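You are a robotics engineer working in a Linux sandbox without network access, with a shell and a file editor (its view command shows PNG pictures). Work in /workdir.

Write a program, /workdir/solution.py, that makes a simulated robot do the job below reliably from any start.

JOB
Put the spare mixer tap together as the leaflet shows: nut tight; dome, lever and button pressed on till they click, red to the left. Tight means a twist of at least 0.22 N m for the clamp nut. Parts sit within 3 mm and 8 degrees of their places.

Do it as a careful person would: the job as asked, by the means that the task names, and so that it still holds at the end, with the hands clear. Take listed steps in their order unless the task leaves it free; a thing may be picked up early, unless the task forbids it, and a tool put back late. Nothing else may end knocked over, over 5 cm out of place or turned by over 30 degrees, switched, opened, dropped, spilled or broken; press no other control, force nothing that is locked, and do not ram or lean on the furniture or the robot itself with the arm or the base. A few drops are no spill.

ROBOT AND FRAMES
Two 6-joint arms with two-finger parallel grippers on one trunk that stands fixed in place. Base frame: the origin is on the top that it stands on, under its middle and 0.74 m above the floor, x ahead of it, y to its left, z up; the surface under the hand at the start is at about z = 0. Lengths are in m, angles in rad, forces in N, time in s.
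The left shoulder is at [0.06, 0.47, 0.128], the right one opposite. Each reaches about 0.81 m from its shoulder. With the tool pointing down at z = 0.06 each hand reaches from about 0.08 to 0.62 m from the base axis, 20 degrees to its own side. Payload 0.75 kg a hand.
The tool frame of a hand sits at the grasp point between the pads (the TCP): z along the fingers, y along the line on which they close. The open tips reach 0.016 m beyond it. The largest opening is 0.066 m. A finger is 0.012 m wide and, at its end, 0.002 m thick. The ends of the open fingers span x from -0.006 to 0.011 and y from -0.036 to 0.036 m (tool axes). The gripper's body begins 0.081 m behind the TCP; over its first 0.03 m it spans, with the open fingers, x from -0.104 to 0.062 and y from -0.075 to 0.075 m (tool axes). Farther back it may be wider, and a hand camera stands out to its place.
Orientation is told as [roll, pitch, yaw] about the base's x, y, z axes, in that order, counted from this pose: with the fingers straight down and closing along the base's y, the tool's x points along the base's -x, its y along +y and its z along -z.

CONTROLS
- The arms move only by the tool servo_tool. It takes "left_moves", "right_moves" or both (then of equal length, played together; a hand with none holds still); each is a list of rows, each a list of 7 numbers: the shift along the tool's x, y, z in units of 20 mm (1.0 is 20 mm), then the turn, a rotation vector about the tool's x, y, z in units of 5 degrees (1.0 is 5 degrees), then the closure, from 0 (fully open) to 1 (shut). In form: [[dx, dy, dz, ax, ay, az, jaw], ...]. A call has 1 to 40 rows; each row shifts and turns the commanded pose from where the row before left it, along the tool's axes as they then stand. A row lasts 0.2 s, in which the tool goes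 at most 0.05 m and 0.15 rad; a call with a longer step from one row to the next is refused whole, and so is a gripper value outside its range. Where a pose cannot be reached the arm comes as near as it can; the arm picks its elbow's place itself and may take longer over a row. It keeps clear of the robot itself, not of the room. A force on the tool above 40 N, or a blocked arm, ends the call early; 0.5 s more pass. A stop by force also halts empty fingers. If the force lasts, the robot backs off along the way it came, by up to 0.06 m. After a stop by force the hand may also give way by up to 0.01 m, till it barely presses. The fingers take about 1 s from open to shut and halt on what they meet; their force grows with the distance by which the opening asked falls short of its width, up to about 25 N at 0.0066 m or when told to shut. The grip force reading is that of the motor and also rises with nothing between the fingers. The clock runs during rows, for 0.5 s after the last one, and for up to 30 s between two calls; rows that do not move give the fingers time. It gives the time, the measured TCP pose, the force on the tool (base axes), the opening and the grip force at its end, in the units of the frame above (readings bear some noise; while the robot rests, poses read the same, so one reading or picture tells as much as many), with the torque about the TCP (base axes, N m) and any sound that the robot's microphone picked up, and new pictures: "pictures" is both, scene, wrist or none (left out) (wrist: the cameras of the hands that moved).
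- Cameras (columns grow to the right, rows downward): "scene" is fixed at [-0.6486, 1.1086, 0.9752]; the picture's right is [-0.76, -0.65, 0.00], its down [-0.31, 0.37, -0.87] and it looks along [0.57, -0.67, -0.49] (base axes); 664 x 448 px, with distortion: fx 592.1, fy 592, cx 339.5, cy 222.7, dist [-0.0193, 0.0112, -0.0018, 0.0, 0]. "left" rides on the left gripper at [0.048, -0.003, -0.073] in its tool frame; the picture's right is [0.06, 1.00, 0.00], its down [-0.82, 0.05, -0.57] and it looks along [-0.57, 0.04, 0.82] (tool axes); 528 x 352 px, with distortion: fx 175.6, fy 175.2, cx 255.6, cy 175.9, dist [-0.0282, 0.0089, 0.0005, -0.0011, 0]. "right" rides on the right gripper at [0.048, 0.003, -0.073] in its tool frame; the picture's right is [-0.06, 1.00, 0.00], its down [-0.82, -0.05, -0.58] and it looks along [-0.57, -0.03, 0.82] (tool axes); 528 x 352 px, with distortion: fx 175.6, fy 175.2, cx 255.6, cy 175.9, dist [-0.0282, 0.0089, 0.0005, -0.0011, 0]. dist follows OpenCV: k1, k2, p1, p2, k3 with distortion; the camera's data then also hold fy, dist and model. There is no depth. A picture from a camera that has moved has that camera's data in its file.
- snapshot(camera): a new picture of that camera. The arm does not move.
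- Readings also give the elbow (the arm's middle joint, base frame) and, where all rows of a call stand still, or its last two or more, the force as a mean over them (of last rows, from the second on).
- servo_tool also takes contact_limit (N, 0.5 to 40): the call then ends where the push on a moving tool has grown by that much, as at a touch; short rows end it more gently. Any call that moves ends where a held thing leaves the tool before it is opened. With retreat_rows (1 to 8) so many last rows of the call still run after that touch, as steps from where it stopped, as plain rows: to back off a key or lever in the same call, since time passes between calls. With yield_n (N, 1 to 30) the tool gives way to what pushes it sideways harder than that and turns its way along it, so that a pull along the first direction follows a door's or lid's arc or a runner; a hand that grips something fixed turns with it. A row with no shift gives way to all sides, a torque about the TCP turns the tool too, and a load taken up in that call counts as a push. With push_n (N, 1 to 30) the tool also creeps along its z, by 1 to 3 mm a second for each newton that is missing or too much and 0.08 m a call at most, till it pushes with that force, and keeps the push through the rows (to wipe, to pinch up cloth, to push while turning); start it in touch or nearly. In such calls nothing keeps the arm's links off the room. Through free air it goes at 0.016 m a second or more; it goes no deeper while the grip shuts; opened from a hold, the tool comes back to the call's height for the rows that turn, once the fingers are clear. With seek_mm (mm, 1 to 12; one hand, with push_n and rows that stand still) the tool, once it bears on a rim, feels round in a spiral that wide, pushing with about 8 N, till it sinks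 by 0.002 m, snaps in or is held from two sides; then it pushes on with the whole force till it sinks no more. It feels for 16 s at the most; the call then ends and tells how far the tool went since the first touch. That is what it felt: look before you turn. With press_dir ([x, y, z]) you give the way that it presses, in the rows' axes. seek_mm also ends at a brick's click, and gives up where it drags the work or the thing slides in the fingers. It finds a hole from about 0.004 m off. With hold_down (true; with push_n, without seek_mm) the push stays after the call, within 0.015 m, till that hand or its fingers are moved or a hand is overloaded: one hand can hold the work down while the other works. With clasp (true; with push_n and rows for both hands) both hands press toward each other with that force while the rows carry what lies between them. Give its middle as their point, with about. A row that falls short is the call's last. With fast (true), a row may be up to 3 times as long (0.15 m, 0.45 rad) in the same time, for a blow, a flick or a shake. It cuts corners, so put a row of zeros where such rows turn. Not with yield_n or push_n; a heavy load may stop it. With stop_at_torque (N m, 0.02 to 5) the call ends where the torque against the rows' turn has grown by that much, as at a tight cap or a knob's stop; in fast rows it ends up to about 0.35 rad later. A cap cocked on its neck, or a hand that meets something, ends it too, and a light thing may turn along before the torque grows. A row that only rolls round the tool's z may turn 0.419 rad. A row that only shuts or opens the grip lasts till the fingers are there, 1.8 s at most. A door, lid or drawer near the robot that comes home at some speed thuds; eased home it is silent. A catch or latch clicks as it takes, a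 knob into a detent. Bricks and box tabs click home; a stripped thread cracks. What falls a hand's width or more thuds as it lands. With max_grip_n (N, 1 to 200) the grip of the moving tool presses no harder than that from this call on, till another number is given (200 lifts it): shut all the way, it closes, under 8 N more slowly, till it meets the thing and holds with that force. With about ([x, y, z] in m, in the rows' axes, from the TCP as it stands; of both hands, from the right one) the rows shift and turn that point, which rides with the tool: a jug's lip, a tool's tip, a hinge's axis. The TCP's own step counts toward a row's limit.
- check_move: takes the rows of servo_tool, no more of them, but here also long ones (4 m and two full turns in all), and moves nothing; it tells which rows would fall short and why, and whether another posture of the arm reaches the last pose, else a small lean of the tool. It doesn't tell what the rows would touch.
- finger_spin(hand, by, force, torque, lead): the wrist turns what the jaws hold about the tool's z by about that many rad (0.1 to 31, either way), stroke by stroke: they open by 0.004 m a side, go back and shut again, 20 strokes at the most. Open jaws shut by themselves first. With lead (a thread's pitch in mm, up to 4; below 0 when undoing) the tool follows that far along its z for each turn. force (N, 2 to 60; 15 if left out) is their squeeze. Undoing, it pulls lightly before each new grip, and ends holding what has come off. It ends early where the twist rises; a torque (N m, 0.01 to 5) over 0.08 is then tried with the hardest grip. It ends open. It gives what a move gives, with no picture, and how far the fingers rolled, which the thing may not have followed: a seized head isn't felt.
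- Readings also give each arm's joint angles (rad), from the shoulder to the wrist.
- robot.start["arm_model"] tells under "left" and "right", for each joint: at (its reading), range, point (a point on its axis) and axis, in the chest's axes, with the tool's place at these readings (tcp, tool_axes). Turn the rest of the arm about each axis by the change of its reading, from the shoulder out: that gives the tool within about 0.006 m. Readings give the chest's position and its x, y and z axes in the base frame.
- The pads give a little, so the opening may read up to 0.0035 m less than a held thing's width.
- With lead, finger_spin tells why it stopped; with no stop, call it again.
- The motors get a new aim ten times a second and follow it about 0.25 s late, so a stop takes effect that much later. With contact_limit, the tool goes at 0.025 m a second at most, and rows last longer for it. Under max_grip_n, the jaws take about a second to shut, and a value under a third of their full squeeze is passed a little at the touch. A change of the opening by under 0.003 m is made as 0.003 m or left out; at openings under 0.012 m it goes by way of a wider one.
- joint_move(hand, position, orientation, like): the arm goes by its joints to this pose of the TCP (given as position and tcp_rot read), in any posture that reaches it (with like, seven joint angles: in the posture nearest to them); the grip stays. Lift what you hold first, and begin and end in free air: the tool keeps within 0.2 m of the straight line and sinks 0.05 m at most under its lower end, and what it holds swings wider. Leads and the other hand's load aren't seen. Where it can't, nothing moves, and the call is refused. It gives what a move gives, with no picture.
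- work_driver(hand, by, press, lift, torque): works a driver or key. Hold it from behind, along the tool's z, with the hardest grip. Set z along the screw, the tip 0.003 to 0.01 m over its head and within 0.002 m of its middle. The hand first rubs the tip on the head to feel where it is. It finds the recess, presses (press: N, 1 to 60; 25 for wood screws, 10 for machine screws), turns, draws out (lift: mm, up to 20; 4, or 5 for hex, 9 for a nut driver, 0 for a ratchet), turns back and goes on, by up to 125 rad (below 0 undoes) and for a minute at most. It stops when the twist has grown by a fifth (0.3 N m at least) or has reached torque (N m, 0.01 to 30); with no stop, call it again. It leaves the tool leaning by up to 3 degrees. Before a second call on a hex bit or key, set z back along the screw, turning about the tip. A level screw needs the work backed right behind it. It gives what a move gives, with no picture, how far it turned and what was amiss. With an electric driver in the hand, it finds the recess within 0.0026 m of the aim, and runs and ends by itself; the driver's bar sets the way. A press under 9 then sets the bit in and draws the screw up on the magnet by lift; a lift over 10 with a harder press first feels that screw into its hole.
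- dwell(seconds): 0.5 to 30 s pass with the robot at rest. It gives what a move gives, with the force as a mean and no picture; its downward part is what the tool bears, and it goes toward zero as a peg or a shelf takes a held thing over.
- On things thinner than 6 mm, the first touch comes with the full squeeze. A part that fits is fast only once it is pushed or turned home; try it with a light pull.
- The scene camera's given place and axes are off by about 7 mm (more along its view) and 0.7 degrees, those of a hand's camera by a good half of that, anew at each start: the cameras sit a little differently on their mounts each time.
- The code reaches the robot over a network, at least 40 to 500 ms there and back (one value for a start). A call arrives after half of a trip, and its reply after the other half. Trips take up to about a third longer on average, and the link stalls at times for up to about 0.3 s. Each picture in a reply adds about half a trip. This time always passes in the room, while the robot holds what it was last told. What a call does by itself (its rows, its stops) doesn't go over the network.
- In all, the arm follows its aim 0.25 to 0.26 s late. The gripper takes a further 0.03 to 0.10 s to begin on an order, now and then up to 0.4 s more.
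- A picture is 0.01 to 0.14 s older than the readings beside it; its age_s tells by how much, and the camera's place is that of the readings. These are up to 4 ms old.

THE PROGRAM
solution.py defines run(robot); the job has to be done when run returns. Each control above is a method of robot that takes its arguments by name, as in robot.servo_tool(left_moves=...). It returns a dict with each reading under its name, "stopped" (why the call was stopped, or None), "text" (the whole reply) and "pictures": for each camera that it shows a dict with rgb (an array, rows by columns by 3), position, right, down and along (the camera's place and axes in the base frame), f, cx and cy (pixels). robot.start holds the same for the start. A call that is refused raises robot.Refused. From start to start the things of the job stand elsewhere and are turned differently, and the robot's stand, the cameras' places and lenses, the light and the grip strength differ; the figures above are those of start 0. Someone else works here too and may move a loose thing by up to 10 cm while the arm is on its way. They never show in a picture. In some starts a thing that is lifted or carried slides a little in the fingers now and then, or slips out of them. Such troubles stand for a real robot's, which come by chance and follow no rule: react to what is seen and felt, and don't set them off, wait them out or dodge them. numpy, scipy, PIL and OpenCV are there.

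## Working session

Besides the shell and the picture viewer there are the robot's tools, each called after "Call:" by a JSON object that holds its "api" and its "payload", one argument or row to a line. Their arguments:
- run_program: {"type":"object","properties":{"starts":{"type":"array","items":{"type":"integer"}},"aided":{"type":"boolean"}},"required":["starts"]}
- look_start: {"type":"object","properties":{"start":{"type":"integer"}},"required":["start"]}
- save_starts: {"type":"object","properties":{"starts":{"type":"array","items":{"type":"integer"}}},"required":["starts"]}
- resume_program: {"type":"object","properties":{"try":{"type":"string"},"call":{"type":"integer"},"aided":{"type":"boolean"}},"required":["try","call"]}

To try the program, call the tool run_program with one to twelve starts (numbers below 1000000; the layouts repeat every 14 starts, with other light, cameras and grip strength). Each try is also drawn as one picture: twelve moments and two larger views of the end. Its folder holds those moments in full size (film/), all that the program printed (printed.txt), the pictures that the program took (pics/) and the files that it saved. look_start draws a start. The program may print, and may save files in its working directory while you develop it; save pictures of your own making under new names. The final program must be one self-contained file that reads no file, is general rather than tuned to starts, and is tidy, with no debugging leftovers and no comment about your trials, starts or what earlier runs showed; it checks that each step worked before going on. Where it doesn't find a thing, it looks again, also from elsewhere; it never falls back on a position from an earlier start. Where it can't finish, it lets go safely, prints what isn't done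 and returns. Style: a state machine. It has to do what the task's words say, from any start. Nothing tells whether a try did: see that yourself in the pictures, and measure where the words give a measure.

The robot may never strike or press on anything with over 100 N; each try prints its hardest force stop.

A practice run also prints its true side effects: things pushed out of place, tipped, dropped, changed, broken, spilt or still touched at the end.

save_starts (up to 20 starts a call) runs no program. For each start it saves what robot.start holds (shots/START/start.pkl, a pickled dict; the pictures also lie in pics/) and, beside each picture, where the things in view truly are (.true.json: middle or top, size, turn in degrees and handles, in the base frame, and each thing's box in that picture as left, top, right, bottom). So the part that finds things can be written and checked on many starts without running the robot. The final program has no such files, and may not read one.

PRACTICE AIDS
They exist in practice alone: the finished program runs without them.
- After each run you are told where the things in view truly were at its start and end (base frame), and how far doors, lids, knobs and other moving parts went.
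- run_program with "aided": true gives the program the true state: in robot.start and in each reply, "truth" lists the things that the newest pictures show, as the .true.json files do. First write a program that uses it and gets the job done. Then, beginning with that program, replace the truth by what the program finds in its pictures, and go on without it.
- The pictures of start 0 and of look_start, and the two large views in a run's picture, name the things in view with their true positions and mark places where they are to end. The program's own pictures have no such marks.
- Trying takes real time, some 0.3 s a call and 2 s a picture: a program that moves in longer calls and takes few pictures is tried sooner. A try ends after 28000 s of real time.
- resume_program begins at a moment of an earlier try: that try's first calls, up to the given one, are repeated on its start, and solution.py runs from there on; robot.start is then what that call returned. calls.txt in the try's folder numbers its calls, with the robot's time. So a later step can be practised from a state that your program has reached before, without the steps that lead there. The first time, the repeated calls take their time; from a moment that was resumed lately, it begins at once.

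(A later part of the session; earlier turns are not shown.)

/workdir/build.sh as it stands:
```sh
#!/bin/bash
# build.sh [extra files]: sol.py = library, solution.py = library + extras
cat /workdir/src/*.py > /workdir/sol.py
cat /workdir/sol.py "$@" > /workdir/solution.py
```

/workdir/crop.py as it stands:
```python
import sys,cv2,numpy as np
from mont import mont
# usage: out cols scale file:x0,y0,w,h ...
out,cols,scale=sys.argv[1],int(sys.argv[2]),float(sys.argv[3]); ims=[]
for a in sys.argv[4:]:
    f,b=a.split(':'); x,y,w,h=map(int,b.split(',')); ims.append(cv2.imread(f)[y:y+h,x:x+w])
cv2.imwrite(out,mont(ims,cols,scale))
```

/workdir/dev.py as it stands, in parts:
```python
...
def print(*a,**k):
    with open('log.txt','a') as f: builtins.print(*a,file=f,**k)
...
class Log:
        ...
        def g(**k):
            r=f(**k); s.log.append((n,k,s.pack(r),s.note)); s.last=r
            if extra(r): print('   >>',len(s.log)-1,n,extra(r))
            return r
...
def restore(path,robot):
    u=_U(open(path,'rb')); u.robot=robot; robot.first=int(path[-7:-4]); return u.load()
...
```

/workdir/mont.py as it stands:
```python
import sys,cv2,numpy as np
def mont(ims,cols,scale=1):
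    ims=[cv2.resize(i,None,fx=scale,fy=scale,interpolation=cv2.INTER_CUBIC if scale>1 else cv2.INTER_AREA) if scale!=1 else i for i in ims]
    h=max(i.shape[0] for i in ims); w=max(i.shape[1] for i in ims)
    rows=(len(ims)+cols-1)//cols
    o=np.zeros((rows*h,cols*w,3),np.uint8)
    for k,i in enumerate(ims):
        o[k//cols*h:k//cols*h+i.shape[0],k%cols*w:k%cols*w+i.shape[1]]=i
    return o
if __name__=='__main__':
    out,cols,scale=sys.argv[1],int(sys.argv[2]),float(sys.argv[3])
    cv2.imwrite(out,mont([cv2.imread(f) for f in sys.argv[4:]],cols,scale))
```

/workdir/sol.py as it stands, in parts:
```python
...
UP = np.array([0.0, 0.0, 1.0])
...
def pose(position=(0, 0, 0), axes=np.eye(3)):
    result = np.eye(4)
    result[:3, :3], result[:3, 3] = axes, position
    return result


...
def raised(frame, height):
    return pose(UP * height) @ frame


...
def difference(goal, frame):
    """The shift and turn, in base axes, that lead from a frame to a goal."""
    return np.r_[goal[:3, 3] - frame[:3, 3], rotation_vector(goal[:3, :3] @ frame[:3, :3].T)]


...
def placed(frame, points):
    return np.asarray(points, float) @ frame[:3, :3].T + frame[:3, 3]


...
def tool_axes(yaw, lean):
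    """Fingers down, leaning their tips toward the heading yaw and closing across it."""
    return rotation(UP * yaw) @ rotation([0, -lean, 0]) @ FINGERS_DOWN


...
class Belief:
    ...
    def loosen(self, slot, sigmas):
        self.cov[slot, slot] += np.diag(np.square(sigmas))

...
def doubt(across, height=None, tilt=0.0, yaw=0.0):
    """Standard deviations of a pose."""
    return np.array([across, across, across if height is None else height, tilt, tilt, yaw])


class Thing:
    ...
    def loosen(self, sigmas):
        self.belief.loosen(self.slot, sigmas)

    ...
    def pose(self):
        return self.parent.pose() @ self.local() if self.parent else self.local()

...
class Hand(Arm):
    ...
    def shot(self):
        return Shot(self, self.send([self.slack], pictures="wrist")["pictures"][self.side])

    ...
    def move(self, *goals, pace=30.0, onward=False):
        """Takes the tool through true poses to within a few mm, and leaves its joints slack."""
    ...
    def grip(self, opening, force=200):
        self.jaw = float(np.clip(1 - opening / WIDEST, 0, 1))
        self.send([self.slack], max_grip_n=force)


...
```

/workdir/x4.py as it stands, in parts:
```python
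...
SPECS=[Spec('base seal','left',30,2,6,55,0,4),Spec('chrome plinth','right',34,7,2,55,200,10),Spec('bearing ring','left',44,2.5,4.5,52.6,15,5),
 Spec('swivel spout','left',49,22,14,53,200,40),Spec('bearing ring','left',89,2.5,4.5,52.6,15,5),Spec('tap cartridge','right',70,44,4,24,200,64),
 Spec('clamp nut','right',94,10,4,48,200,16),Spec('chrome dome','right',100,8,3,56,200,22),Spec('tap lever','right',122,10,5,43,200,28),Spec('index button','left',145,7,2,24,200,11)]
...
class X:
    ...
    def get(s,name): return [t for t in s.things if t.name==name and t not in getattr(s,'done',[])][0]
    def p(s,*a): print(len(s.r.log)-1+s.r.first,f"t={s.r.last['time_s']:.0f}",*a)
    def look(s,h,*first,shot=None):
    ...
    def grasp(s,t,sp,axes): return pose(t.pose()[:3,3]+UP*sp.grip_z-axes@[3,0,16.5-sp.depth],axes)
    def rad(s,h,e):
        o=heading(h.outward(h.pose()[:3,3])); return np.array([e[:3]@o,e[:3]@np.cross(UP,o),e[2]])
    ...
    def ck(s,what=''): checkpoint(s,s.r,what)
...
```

```bash
cd /workdir; for d in runs/030*; do echo $d; grep -v -e 'look' -e ' err' $d/log.txt | cut -c1-150 | head -70; done
```

```text
runs/030_start0
1 t=3 pick base seal [-58.36   5.  ]
13 t=22 soft 53.8
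13 t=22 grip 53.8 2.8
14 t=23 in hand [ 3.37  0.1  13.04]
   >> 15 servo_tool ['stopped in row 14 (left hand): the held thing left the tool; the commanded pose is now the measured one']
17 t=30 in hand [ 3.37  0.1  13.04] tilt 1.2114761953248878 52.5
17 t=30    truth base seal [0.239, 0.178, 0.014] [0.012, 0.016] -89.0 0 est [241.86 175.93  53.63] [-89.01   1.21]
19 t=35   on body [ -0.2   -1.83 130.74] tilt [0.54 0.28] yaw 64.9 sd [0.38 0.36 2.04] lead -2.1 [-3.45 -0.46 -2.6 ] op 52.5
19 t=35    truth base seal [0.239, 0.178, 0.014] [0.012, 0.016] -89.0 0 est [351.69  -4.15 130.75] [-88.69   0.61]
19 t=35    truth tap body [0.352, -0.004, 0.054] [0.0, 0.108] -153.0 0 est [353.34  -3.36   0.01] [-153.56    0.09]
21 t=37   on body [  0.25  -0.36 119.48] tilt [ 0.12 -0.08] yaw 65.0 sd [0.37 0.35 2.04] lead -2.5 [ 2.94  0.18 -1.2 ] op 52.5
22 t=39   on body [ -0.27  -0.04 114.19] tilt [ 0.23 -0.14] yaw 65.0 sd [0.4  0.38 2.04] lead -4.4 [23.37 -0.24  4.6 ] op 52.5
23 t=40   on body [ -0.14  -0.26 113.96] tilt [ 0.18 -0.12] yaw 64.9 sd [0.37 0.34 2.04] lead -4.5 [23.7  -0.09  4.2 ] op 52.5
24 t=41   on body [ -0.05  -0.86 112.55] tilt [0.06 0.28] yaw 65.0 sd [0.39 0.36 2.04] lead -4.9 [13.02 -0.99  1.4 ] op 52.5
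25 t=42   on body [ -0.02  -0.71 112.65] tilt [0.07 0.28] yaw 65.0 sd [0.37 0.34 2.04] lead -4.8 [12.35 -1.52  1.7 ] op 52.5
26 t=43   on body [ -0.51   1.19 110.28] tilt [ 0.3  -0.17] yaw 64.6 sd [0.38 0.36 2.04] lead -6.6 [-10.02  -0.01  -6.5 ] op 52.5
27 t=44   on body [  0.45   0.38 112.92] tilt [-0.22  0.1 ] yaw 65.0 sd [0.4  0.37 2.04] lead -5.6 [ 7.01  0.48 -0.5 ] op 52.5
CHECKPOINT 27 base seal lined up
28 t=46   on body [ -0.55   0.4  105.16] tilt [ 0.13 -0.07] yaw 65.0 sd [0.43 0.41 2.05] lead -6.5 [ 7.65  1.14 -1.2 ] op 52.5
29 t=47    truth base seal [0.239, 0.178, 0.014] [0.012, 0.016] -89.0 0 est [353.17  -2.42 105.4 ] [-88.5    0.15]
30 t=48   on body [ -0.78  -0.04 100.06] tilt [ 0.06 -0.01] yaw 64.7 sd [0.46 0.44 2.05] lead -7.3 [ 7.78 -0.35 -2.6 ] op 52.5
31 t=49    truth base seal [0.239, 0.178, 0.014] [0.012, 0.016] -89.0 0 est [352.47  -2.38 100.38] [-88.79   0.14]
31 t=49   on body [ -0.96  -0.23 100.33] tilt [ 0.12 -0.06] yaw 64.7 sd [0.47 0.45 3.63] lead -7.1 [ 7.87 -0.4  -1.9 ] op 52.5
32 t=51   on body [-0.19 -0.1  95.8 ] tilt [-0.17  0.04] yaw 65.0 sd [0.5  0.48 3.63] lead -3.3 [-14.46   0.02  -6.9 ] op 52.5
33 t=52    truth base seal [0.239, 0.178, 0.014] [0.012, 0.016] -89.0 0 est [353.03  -3.21  96.26] [-88.51   0.26]
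33 t=52   on body [ 0.09 -0.18 96.19] tilt [-0.26  0.03] yaw 65.0 sd [0.56 0.54 4.71] lead -3.0 [-10.56  -0.52  -5.6 ] op 52.5
34 t=54   on body [ 0.03 -0.03 84.28] tilt [-0.33  0.14] yaw 65.0 sd [0.6  0.58 4.71] lead 0.6 [-18.14  -0.41  -4.7 ] op 52.5
35 t=55    truth base seal [0.239, 0.178, 0.014] [0.012, 0.016] -89.0 0 est [353.26  -3.14  84.64] [-88.49   0.36]
35 t=55   on body [ 0.17 -0.02 84.56] tilt [-0.32  0.17] yaw 65.0 sd [0.63 0.62 5.58] lead 0.8 [-14.63   0.13  -5.1 ] op 52.5
36 t=57   on body [ 0.21  0.72 68.9 ] tilt [-0.04 -0.17] yaw 64.9 sd [0.67 0.65 5.58] lead 0.1 [-4.77 -0.1  -1.4 ] op 52.5
37 t=58    truth base seal [0.239, 0.178, 0.014] [0.012, 0.016] -89.0 0 est [353.85  -2.61  69.15] [-88.64   0.23]
37 t=58   on body [-0.01  0.71 69.07] tilt [-0.12 -0.19] yaw 64.9 sd [0.7  0.69 6.34] lead 0.3 [-4.78 -0.68 -1.4 ] op 52.5
38 t=60   on body [-1.02 -0.43 58.6 ] tilt [0.09 0.15] yaw 65.0 sd [0.72 0.71 6.34] lead 0.4 [-13.9   -0.22  -4.9 ] op 52.5
39 t=61    truth base seal [0.239, 0.178, 0.014] [0.012, 0.016] -89.0 0 est [352.37  -2.26  58.58] [-88.58   0.18]
39 t=61   on body [-1.09 -0.36 58.51] tilt [0.07 0.16] yaw 65.0 sd [0.76 0.75 7.01] lead 0.6 [-12.6    0.16  -4.3 ] op 52.5
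40 t=63   on body [ 0.45  0.44 47.11] tilt [-0.05 -0.13] yaw 65.0 sd [0.78 0.77 7.01] lead 0.5 [ 1.34  0.46 -0.4 ] op 52.5
41 t=64    truth base seal [0.239, 0.178, 0.014] [0.012, 0.016] -89.0 0 est [353.6   -3.38  50.17] [-88.47   9.77]
41 t=64   on body [ 0.5   0.11 50.09] tilt [-1.62 -9.59] yaw 65.1 sd [0.53 0.51 3.34] lead 0.6 [ 0.57  0.35 -1.3 ] op 52.5
42 t=66   on body [ 1.36  0.33 44.13] tilt [-0.83 -0.08] yaw 65.0 sd [0.71 0.72 3.37] lead 8.9 [-11.58  -0.78   1.  ] op 52.5
43 t=67    truth base seal [0.239, 0.178, 0.014] [0.012, 0.016] -89.0 0 est [353.72  -4.3   43.28] [-89.33   8.77]
43 t=67   on body [ 1.38 -0.19 43.2 ] tilt [7.44 4.58] yaw 64.2 sd [0.45 0.37 1.36] lead 8.9 [-12.6   -0.73   0.5 ] op 52.5
STUCK
runs/030_start1
1 t=3 pick base seal [-55.3   5. ]
13 t=22 soft 55.1
13 t=22 grip 54.699999999999996 4.2
14 t=23 in hand [ 3.19  0.08 13.44]
   >> 15 servo_tool ['stopped in row 14 (left hand): the held thing left the tool; the commanded pose is now the measured one']
17 t=30 in hand [ 3.19  0.08 13.46] tilt 1.3545389118770523 53.6
17 t=30    truth base seal [0.385, 0.162, 0.011] [0.002, 0.019] 60.0 10 est [249.05 198.86  55.49] [-91.1    1.35]
19 t=35   on body [  1.39   1.79 134.79] tilt [ 0.06 -0.08] yaw 125.6 sd [0.38 0.38 2.05] lead 0.2 [-0.27  0.58 -1.1 ] op 53.6
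19 t=35    truth base seal [0.385, 0.162, 0.011] [0.002, 0.019] 60.0 10 est [292.44  -2.88 134.82] [-99.46   0.1 ]
19 t=35    truth tap body [0.29, -0.002, 0.054] [0.0, 0.108] 135.0 0 est [290.22  -2.42   0.03] [134.94   0.06]
21 t=38   on body [  0.61   1.19 119.49] tilt [ 0.16 -0.04] yaw 125.6 sd [0.37 0.36 2.04] lead -2.7 [ 3.89  0.44 -0.4 ] op 53.6
22 t=40   on body [  0.52   0.22 115.88] tilt [-0.02  0.06] yaw 125.6 sd [0.4  0.39 2.05] lead -2.8 [-4.11 -0.22 -3.4 ] op 53.6
23 t=41   on body [  0.72   0.18 116.1 ] tilt [0.01 0.06] yaw 125.6 sd [0.36 0.35 2.04] lead -2.6 [-3.89  0.23 -3.4 ] op 53.6
24 t=42   on body [  0.78   0.35 113.8 ] tilt [-0.08 -0.29] yaw 125.6 sd [0.38 0.37 2.04] lead -1.7 [16.9   0.22  2.5 ] op 53.6
25 t=43   on body [  0.62   0.2  113.66] tilt [-0.02 -0.25] yaw 125.6 sd [0.36 0.35 2.04] lead -1.8 [15.25  0.25  3.5 ] op 53.6
CHECKPOINT 25 base seal lined up
26 t=46   on body [ -1.66  -0.83 106.36] tilt [0.47 0.02] yaw 125.6 sd [0.39 0.38 2.04] lead -1.5 [ 1.51  0.82 -0.7 ] op 53.6
27 t=46    truth base seal [0.385, 0.162, 0.011] [0.002, 0.019] 60.0 10 est [289.21  -2.9  106.78] [-99.46   0.13]
28 t=48   on body [  0.04  -0.34 101.65] tilt [0.05 0.27] yaw 125.1 sd [0.43 0.42 2.05] lead -0.5 [-11.3   -1.07  -4.8 ] op 53.6
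29 t=49    truth base seal [0.385, 0.162, 0.011] [0.002, 0.019] 60.0 10 est [290.55  -4.21 101.92] [-99.98   0.28]
29 t=49   on body [  0.38  -0.16 101.89] tilt [0.05 0.27] yaw 125.1 sd [0.47 0.46 3.63] lead -0.3 [-11.63  -0.13  -5.2 ] op 53.6
30 t=51   on body [-0.9   1.42 91.88] tilt [-0.03 -0.13] yaw 125.9 sd [0.52 0.51 3.63] lead -0.4 [-15.52   0.36  -6.  ] op 53.6
31 t=52    truth base seal [0.385, 0.162, 0.011] [0.002, 0.019] 60.0 10 est [291.43  -2.59  92.4 ] [-99.1    0.15]
31 t=52   on body [-0.9   1.4  92.37] tilt [ 0.05 -0.14] yaw 125.9 sd [0.55 0.55 4.71] lead -0.1 [-13.42   0.33  -5.  ] op 53.6
32 t=54   on body [-0.39 -0.3  78.66] tilt [0.14 0.15] yaw 125.4 sd [0.59 0.59 4.71] lead -2.3 [-5.11  1.15 -2.5 ] op 53.6
33 t=55    truth base seal [0.385, 0.162, 0.011] [0.002, 0.019] 60.0 10 est [290.03  -4.05  78.86] [-99.65   0.18]
33 t=55   on body [-0.27 -0.42 78.82] tilt [0.14 0.11] yaw 125.3 sd [0.63 0.62 5.58] lead -2.2 [-0.41  0.76  0.1 ] op 53.6
34 t=57   on body [ 0.64  0.9  71.71] tilt [-0.24 -0.21] yaw 125.3 sd [0.65 0.65 5.58] lead -0.0 [ 0.74  1.75 -2.1 ] op 53.6
35 t=58    truth base seal [0.385, 0.162, 0.011] [0.002, 0.019] 60.0 10 est [291.18  -4.47  72.  ] [-99.67   0.34]
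35 t=58   on body [ 0.64  0.52 71.97] tilt [-0.24 -0.24] yaw 125.3 sd [0.7  0.69 6.33] lead 0.0 [ 0.7   1.22 -1.5 ] op 53.6
36 t=61   on body [-0.56 -1.32 56.37] tilt [0.24 0.21] yaw 125.5 sd [0.73 0.72 6.34] lead -2.0 [ 1.61  0.34 -1.  ] op 53.6
37 t=62    truth base seal [0.385, 0.162, 0.011] [0.002, 0.019] 60.0 10 est [288.98  -4.32  56.49] [-99.42   0.32]
37 t=62   on body [-0.46 -1.36 56.47] tilt [0.24 0.21] yaw 125.5 sd [0.79 0.78 7.01] lead -1.9 [ 1.03 -0.16  0.5 ] op 53.6
38 t=64   on body [ 1.13  0.31 48.45] tilt [-0.37 -0.13] yaw 125.6 sd [0.81 0.81 7.01] lead -0.7 [-1.03 -0.06 -1.5 ] op 53.6
39 t=65    truth base seal [0.385, 0.162, 0.011] [0.002, 0.019] 60.0 10 est [290.84  -4.79  49.33] [-99.41   9.09]
39 t=65   on body [ 0.72  0.08 49.3 ] tilt [ 0.59 -9.04] yaw 125.5 sd [0.71 0.55 4.41] lead -0.7 [-1.57  0.88 -0.8 ] op 53.6
40 t=67   on body [ 0.54 -1.1  42.14] tilt [-0.38  0.33] yaw 125.8 sd [0.86 0.75 4.43] lead 5.4 [ 2.78 -0.47  4.7 ] op 53.3
41 t=68    truth base seal [0.385, 0.162, 0.011] [0.002, 0.019] 60.0 10 est [289.64  -5.22  42.22] [-99.17   0.44]
41 t=68   on body [ 0.6  -1.14 42.18] tilt [-0.36  0.25] yaw 125.8 sd [0.77 0.63 5.33] lead 5.4 [ 2.91 -0.42  4.7 ] op 53.3
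44 t=74    truth base seal [0.385, 0.162, 0.011] [0.002, 0.019] 60.0 10 est [290.22  -4.04  30.03] [-99.33   0.04]
44 t=74    truth tap body [0.29, -0.002, 0.054] [0.0, 0.108] 135.0 0 est [290.24  -4.05   0.03] [134.91   0.04]
CHECKPOINT 44 base seal done
45 t=78 pick chrome plinth [52.71  5.  ]
56 t=94 grip 54.699999999999996 32.8
57 t=95 in hand [ 3.51 -0.15 21.99]
60 t=101 in hand [ 3.56 -0.06 21.85] tilt 0.8024184142787427 54.699999999999996
60 t=101    truth chrome plinth [0.253, -0.219, 0.055] [0.05, 0.06] -89.0 0 est [ 254.25 -217.82   49.7 ] [-89.16   0.8 ]
62 t=106   on body [ -0.01  -0.88 130.97] tilt [ 0.78 -0.01] yaw 147.2 sd [0.21 0.21 0.37] lead -0.9 [ 9.35 -0.4   2.7 ] op 54.7
62 t=106    truth chrome plinth [0.291, -0.003, 0.136] [0.131, 0.142] -78.0 1 est [291.02  -2.49 131.1 ] [-77.98   0.78]
62 t=106    truth tap body [0.29, -0.002, 0.054] [0.0, 0.108] 135.0 0 est [290.23  -2.09   0.13] [134.8    0.09]
64 t=108   on body [  0.67  -1.61 119.25] tilt [0.18 0.47] yaw 147.3 sd [0.16 0.16 0.3 ] lead -2.5 [ 6.8 -0.2 -0.4] op 54.7
65 t=110   on body [  0.05   0.43 112.99] tilt [ 0.19 -0.1 ] yaw 147.3 sd [0.24 0.23 0.34] lead -5.5 [-8.05 -0.17 -8.2 ] op 54.7
66 t=111   on body [  0.22   0.42 113.35] tilt [ 0.21 -0.14] yaw 147.2 sd [0.14 0.13 0.26] lead -5.2 [-6.04 -0.63 -6.3 ] op 54.7
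67 t=112   on body [  0.73  -0.76 112.69] tilt [-0.03  0.25] yaw 147.3 sd [0.18 0.17 0.28] lead -5.6 [ 0.04 -0.31 -4.6 ] op 54.7
68 t=113   on body [  0.47  -0.5  112.89] tilt [-0.02  0.2 ] yaw 147.3 sd [0.13 0.12 0.24] lead -5.4 [-2.51 -0.34 -4.7 ] op 54.7
CHECKPOINT 68 chrome plinth lined up
69 t=115   on body [ -0.39   0.24 106.69] tilt [0.09 0.09] yaw 147.4 sd [0.21 0.2  0.28] lead -4.7 [ 4.29 -1.24 -1.5 ] op 54.7
70 t=116    truth chrome plinth [0.29, -0.004, 0.112] [0.107, 0.118] -78.0 1 est [289.86  -2.5  107.02] [-77.93   0.09]
71 t=118   on body [  0.43   0.32 101.97] tilt [-0.32 -0.09] yaw 147.1 sd [0.27 0.27 0.33] lead -3.5 [-7.87  0.14 -7.  ] op 54.7
72 t=119    truth chrome plinth [0.29, -0.003, 0.108] [0.101, 0.114] -78.0 2 est [290.2   -2.02 102.79] [-78.23   1.27]
72 t=119   on body [  0.34   0.19 102.66] tilt [-1.26  0.16] yaw 147.0 sd [0.17 0.16 0.37] lead -3.1 [-7.7  -0.67 -6.9 ] op 54.7
73 t=121   on body [ 0.44  0.29 93.75] tilt [-0.21 -0.17] yaw 147.4 sd [0.24 0.23 0.4 ] lead -1.4 [-2.19 -0.3  -5.  ] op 54.7
74 t=122    truth chrome plinth [0.29, -0.003, 0.099] [0.093, 0.105] -78.0 2 est [290.23  -1.85  93.89] [-77.9    1.25]
74 t=122   on body [ 0.53  0.26 93.77] tilt [-1.24  0.08] yaw 147.4 sd [0.19 0.18 0.43] lead -1.2 [-3.31 -0.07 -4.3 ] op 54.7
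75 t=124   on body [-0.17  0.15 80.29] tilt [ 0.   -0.01] yaw 147.1 sd [0.25 0.25 0.46] lead -0.7 [ 9.3  -0.32  1.6 ] op 54.7
76 t=125    truth chrome plinth [0.29, -0.003, 0.086] [0.078, 0.093] -79.0 3 est [289.9   -2.36  78.89] [-78.22   0.8 ]
76 t=125   on body [-0.05  0.29 78.76] tilt [0.62 0.51] yaw 147.1 sd [0.29 0.29 1.09] lead -0.9 [12.92 -1.11  1.9 ] op 54.7
77 t=127   on body [ 0.3   0.36 69.91] tilt [0.11 0.03] yaw 147.1 sd [0.36 0.36 1.11] lead 1.5 [ 3.58 -0.02  0.4 ] op 54.7
78 t=128    truth chrome plinth [0.29, -0.002, 0.077] [0.069, 0.084] -79.0 4 est [289.87  -2.05  70.03] [-78.19   0.39]
78 t=128   on body [ 0.22  0.38 69.91] tilt [-0.16 -0.36] yaw 147.1 sd [0.35 0.34 1.4 ] lead 1.5 [ 3.13 -0.47  1.  ] op 54.7
```

```bash
cd /workdir && cat > y.py <<'EOF'
def run2(robot):
    s=restore('/workdir/runs/025_start0/ck_071.pkl',robot); h,o=s.H['left'],s.H['right']; t=s.get('base seal'); sp=SPECS[0]
    sp.depth=6.5; g=s.grasp(t,sp,h.pose()[:3,:3]); h.move(raised(g,30))
    F=lambda:robot.last['left_gripper_force']
    for w in np.arange(54.4,52.9,-.2): h.grip(w+5); a=h.opening; h.grip(w); print('ask %.1f'%w,'%.1f %.1f'%(a,h.opening),F())
    h.grip(60); out=[]
    for w in np.arange(59.5,52,-.5): h.grip(w); out.append((round(float(w),1),round(h.opening,1)))
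    print(out)
    h.grip(66)
    def tr():
        h.shot(); return [u for u in robot.last['truth'] if u['name']=='base seal'][0]
    for ask,pace in [(53.6,40),(53.6,10),(53.3,40),(53.3,10),(53,40),(53.6,4),(53.3,4),(53,10),(52.5,40),(52,40)]:
        t.loosen(doubt(1,0)); s.look(h,t); g=s.grasp(t,sp,g[:3,:3]); h.move(raised(g,8),pace=6); h.move(g,pace=3,onward=True)
        h.grip(ask); a=(h.opening,F()); z0=h.pose()[2,3]; q=h.pose()
        h.move(raised(q,30),pace=pace); u=tr(); dz=h.pose()[2,3]-z0; slip=dz-(u['centre'][2]*1e3-14)
        s.p('TRIAL',ask,pace,'tip %.1f'%(z0-16.5),a,'->',h.opening,'slip %.1f'%slip,u['centre'],u['tilt'])
        if u['centre'][2]>.025:
            h.move(raised(q,slip+8),pace=6); h.move(raised(q,slip+.5),pace=2,onward=True)
        h.grip(66); h.move(raised(q,20)); u=tr()
        if u['centre'][2]>.0145 or u['tilt']>1 or np.hypot(u['centre'][0]-.241,u['centre'][1]-.176)>.006: s.p('OFF',u); return
EOF
./build.sh dev.py x4.py y.py; python3 -c "import solution"
```

```text
(no output)
```

Call:
{"api": "resume_program", "payload": {
  "try": "025_start0",
  "call": 71,
  "aided": true
}}

```text
start 0: the program ran to its end; ended at 201 s after 81 calls; force stops 0; side effects: none; picture: runs/031_start0/film.png
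truly, at the start (base frame, m): tap body middle [0.352, -0.004, 0.054], turned -153.0 degrees; base seal middle [0.241, 0.176, 0.014], turned -89.0 degrees; chrome plinth middle [0.249, -0.229, 0.009], turned -91.0 degrees; bearing ring middle [0.329, 0.177, 0.015], turned -89.0 degrees; swivel spout middle [0.36, 0.266, 0.033], turned -89.0 degrees; bearing ring middle [0.417, 0.179, 0.015], turned -89.0 degrees; tap cartridge middle [0.422, -0.32, 0.036], turned -91.0 degrees; clamp nut middle [0.337, -0.23, 0.012], turned -91.0 degrees; chrome dome middle [0.425, -0.232, 0.015], turned -91.0 degrees; tap lever middle [0.288, -0.318, 0.018], turned -91.0 degrees; index button middle [0.2, 0.373, 0.006], turned -87.0 degrees; green tray middle [0.328, 0.221, 0.013], turned -89.0 degrees; yellow tray middle [0.336, -0.274, 0.006], turned -91.0 degrees; tap leaflet middle [0.607, 0.014, 0.133], turned -90.0 degrees
truly, at the end (base frame, m): tap body middle [0.352, -0.004, 0.054], turned -153.0 degrees; base seal middle [0.237, 0.181, 0.014], turned -85.0 degrees; chrome plinth middle [0.249, -0.229, 0.009], turned -91.0 degrees; bearing ring middle [0.325, 0.181, 0.015], turned -90.0 degrees; swivel spout middle [0.358, 0.269, 0.033], turned -90.0 degrees; bearing ring middle [0.413, 0.179, 0.015], turned -91.0 degrees; tap cartridge middle [0.422, -0.32, 0.036], turned -91.0 degrees; clamp nut middle [0.337, -0.23, 0.012], turned -91.0 degrees; chrome dome middle [0.425, -0.232, 0.015], turned -91.0 degrees; tap lever middle [0.288, -0.318, 0.018], turned -91.0 degrees; green tray middle [0.325, 0.225, 0.013], turned -90.0 degrees; yellow tray middle [0.336, -0.274, 0.006], turned -91.0 degrees; yellow tea towel middle [0.288, -0.587, 0.028], its own corners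 [[0.285, -0.63, 0.001], [0.256, -0.708, 0.001], [0.338, -0.592, 0.001], [0.334, -0.453, 0.001]], 19% lying open; tap leaflet middle [0.607, 0.014, 0.133], turned -90.0 degrees
```

```bash
cd /workdir; d=$(ls -d runs/031*); grep -v -e look $d/log.txt | cut -c1-250
```

```text
ask 54.4 58.9 54.1 0.1
ask 54.2 58.9 54.1 0.0
ask 54.0 58.9 54.1 0.1
ask 53.8 58.9 54.1 0.0
ask 53.6 58.9 54.1 0.1
ask 53.4 57.9 53.1 0.1
ask 53.2 57.9 53.1 0.0
ask 53.0 57.9 53.1 0.0
[(59.5, 60.2), (59.0, 60.2), (58.5, 60.2), (58.0, 57.0), (57.5, 57.0), (57.0, 57.0), (56.5, 57.0), (56.0, 57.0), (55.5, 57.0), (55.0, 54.1), (54.5, 54.1), (54.0, 54.1), (53.5, 54.1), (53.0, 54.1), (52.5, 54.1)]
   >> 38 servo_tool ['stopped in row 1 (left hand): the held thing left the tool; the commanded pose is now the measured one']
111 t=149 TRIAL 53.6 40 tip 7.8 (53.1, 23.6) -> 53.8 slip 27.1 [0.24, 0.177, 0.014] 0
120 t=160 TRIAL 53.6 10 tip 7.3 (54.4, 1.5) -> 53.8 slip 2.6 [0.24, 0.178, 0.039] 5
131 t=176 TRIAL 53.3 40 tip 7.7 (54.1, 2.6) -> 53.1 slip 27.0 [0.238, 0.179, 0.014] 0
140 t=187 TRIAL 53.3 10 tip 8.9 (53.8, 2.0) -> 53.1 slip 28.1 [0.237, 0.18, 0.014] 0
149 t=198 TRIAL 53 40 tip 8.0 (53.8, 2.3) -> 53.1 slip 27.2 [0.237, 0.181, 0.014] 0
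152 t=201 OFF {'name': 'base seal', 'centre': [0.237, 0.181, 0.014], 'size': [0.054, 0.054, 0.004], 'yaw': -85.0, 'tilt': 0, 'foot_top_z': [0.012, 0.016]}
```

```bash
cd /workdir && cat > y.py <<'EOF'
def run2(robot):
    s=restore('/workdir/runs/025_start0/ck_071.pkl',robot); h,o=s.H['left'],s.H['right']; t=s.get('base seal'); sp=SPECS[0]
    F=lambda:robot.last['left_gripper_force']; R=h.pose()[:3,:3]; h.move(raised(h.pose(),30)); c=t.pose()[:3,3]
    o.move(pose((190,0,150),tool_axes(1.2,.5)),pose(c+[-35,-85,40],tool_axes(1.2,.8))); s.look(o); h.grip(14); s.ck()
    def tr():
        o.shot(); return [u for u in robot.last['truth'] if u['name']=='base seal'][0]
    def at(z): return pose(t.pose()[:3,3]*[1,1,0]+UP*z-R@[3,24,16.5],R)
    tip=lambda:placed(h.pose(),[3,0,16.5])[2]
    for f,z in [(5,13),(12,13),(25,13)]:
        t.loosen(doubt(1,0)); h.move(at(30)); s.look(h,t); h.move(at(20),pace=4,onward=True); h.move(at(z),pace=2,onward=True)
        s.p('tip %.1f'%tip(),s.rad(h,difference(at(z),h.pose())),robot.last['left_force']); o.shot()
        h.grip(0,f); a=(h.opening,F()); z0=tip(); q=h.pose(); h.shot()
        h.move(raised(q,20),pace=4); u=tr(); dz=tip()-z0; slip=dz-(u['centre'][2]*1e3-14); h.shot()
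        s.p('TRIAL',f,'tip %.1f'%z0,a,'->',h.opening,'slip %.1f'%slip,u['centre'],u['tilt'])
        if u['centre'][2]>.025:
            s.ck(); h.move(raised(q,slip+8),pace=6); h.move(raised(q,slip+.5),pace=2,onward=True)
        h.grip(14); h.move(raised(q,20)); u=tr()
        if u['centre'][2]>.0145 or u['tilt']>1 or np.hypot(u['centre'][0]-.241,u['centre'][1]-.176)>.006: s.p('OFF',u); return
EOF
./build.sh dev.py x4.py y.py; python3 -c "import solution"
```

```text
(no output)
```

Call:
{"api": "resume_program", "payload": {
  "try": "025_start0",
  "call": 71,
  "aided": true
}}

```text
start 0: the program ran to its end; ended at 165 s after 43 calls; force stops 0; side effects: none; picture: runs/032_start0/film.png
truly, at the start (base frame, m): tap body middle [0.352, -0.004, 0.054], turned -153.0 degrees; base seal middle [0.241, 0.176, 0.014], turned -89.0 degrees; chrome plinth middle [0.249, -0.229, 0.009], turned -91.0 degrees; bearing ring middle [0.329, 0.177, 0.015], turned -89.0 degrees; swivel spout middle [0.36, 0.266, 0.033], turned -89.0 degrees; bearing ring middle [0.417, 0.179, 0.015], turned -89.0 degrees; tap cartridge middle [0.422, -0.32, 0.036], turned -91.0 degrees; clamp nut middle [0.337, -0.23, 0.012], turned -91.0 degrees; chrome dome middle [0.425, -0.232, 0.015], turned -91.0 degrees; tap lever middle [0.288, -0.318, 0.018], turned -91.0 degrees; index button middle [0.2, 0.373, 0.006], turned -87.0 degrees; green tray middle [0.328, 0.221, 0.013], turned -89.0 degrees; yellow tray middle [0.336, -0.274, 0.006], turned -91.0 degrees; tap leaflet middle [0.607, 0.014, 0.133], turned -90.0 degrees
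truly, at the end (base frame, m): tap body middle [0.352, -0.004, 0.054], turned -153.0 degrees; base seal middle [0.236, 0.175, 0.015], turned -89.0 degrees; chrome plinth middle [0.249, -0.229, 0.009], turned -91.0 degrees; bearing ring middle [0.328, 0.178, 0.015], turned -89.0 degrees; swivel spout middle [0.36, 0.266, 0.033], turned -89.0 degrees; bearing ring middle [0.417, 0.178, 0.015], turned -90.0 degrees; tap cartridge middle [0.422, -0.32, 0.036], turned -91.0 degrees; clamp nut middle [0.337, -0.23, 0.012], turned -91.0 degrees; chrome dome middle [0.425, -0.232, 0.015], turned -91.0 degrees; tap lever middle [0.288, -0.318, 0.018], turned -91.0 degrees; index button middle [0.2, 0.373, 0.006], turned -87.0 degrees; green tray middle [0.328, 0.222, 0.013], turned -89.0 degrees; yellow tray middle [0.336, -0.274, 0.006], turned -91.0 degrees; tap leaflet middle [0.607, 0.014, 0.133], turned -90.0 degrees
```

```bash
cd /workdir; d=$(ls -d runs/032*); grep -v -e look $d/log.txt | cut -c1-250; python3 crop.py v/a.png 4 3 $(ls $d/pics/*.png | grep -v 000_ | head -13| tail -12 | sed -e 's/left.png$/left.png:165,85,140,110/' -e 's/right.png$/right.png:185,95,140,110/')
```

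```text
CHECKPOINT 75 
79 t=124 tip 15.0 [ 0.43  0.06 -1.98] [-2.2, 4.1, 0.2]
   >> 12 servo_tool ['stopped in row 4 (left hand): the held thing left the tool; the commanded pose is now the measured one']
85 t=131 TRIAL 5 tip 15.2 (5.4, 6.4) -> 0.0 slip 9.2 [0.241, 0.176, 0.014] 0
92 t=140 tip 14.7 [ 0.05 -0.14 -1.72] [-0.2, -1.7, 7.9]
   >> 25 servo_tool ['stopped in row 4 (left hand): the held thing left the tool; the commanded pose is now the measured one']
98 t=147 TRIAL 12 tip 14.7 (4.8, 12.8) -> 0.0 slip 7.5 [0.242, 0.177, 0.014] 0
105 t=156 tip 15.0 [-0.03 -0.11 -2.02] [-3.0, 7.9, -1.1]
   >> 38 servo_tool ['stopped in row 4 (left hand): the held thing left the tool; the commanded pose is now the measured one']
111 t=162 TRIAL 25 tip 15.1 (4.5, 24.7) -> 0.0 slip 5.0 [0.236, 0.175, 0.015] 10
114 t=165 OFF {'name': 'base seal', 'centre': [0.236, 0.175, 0.015], 'size': [0.054, 0.054, 0.004], 'yaw': -89.0, 'tilt': 10, 'foot_top_z': [0.006, 0.023]}
```

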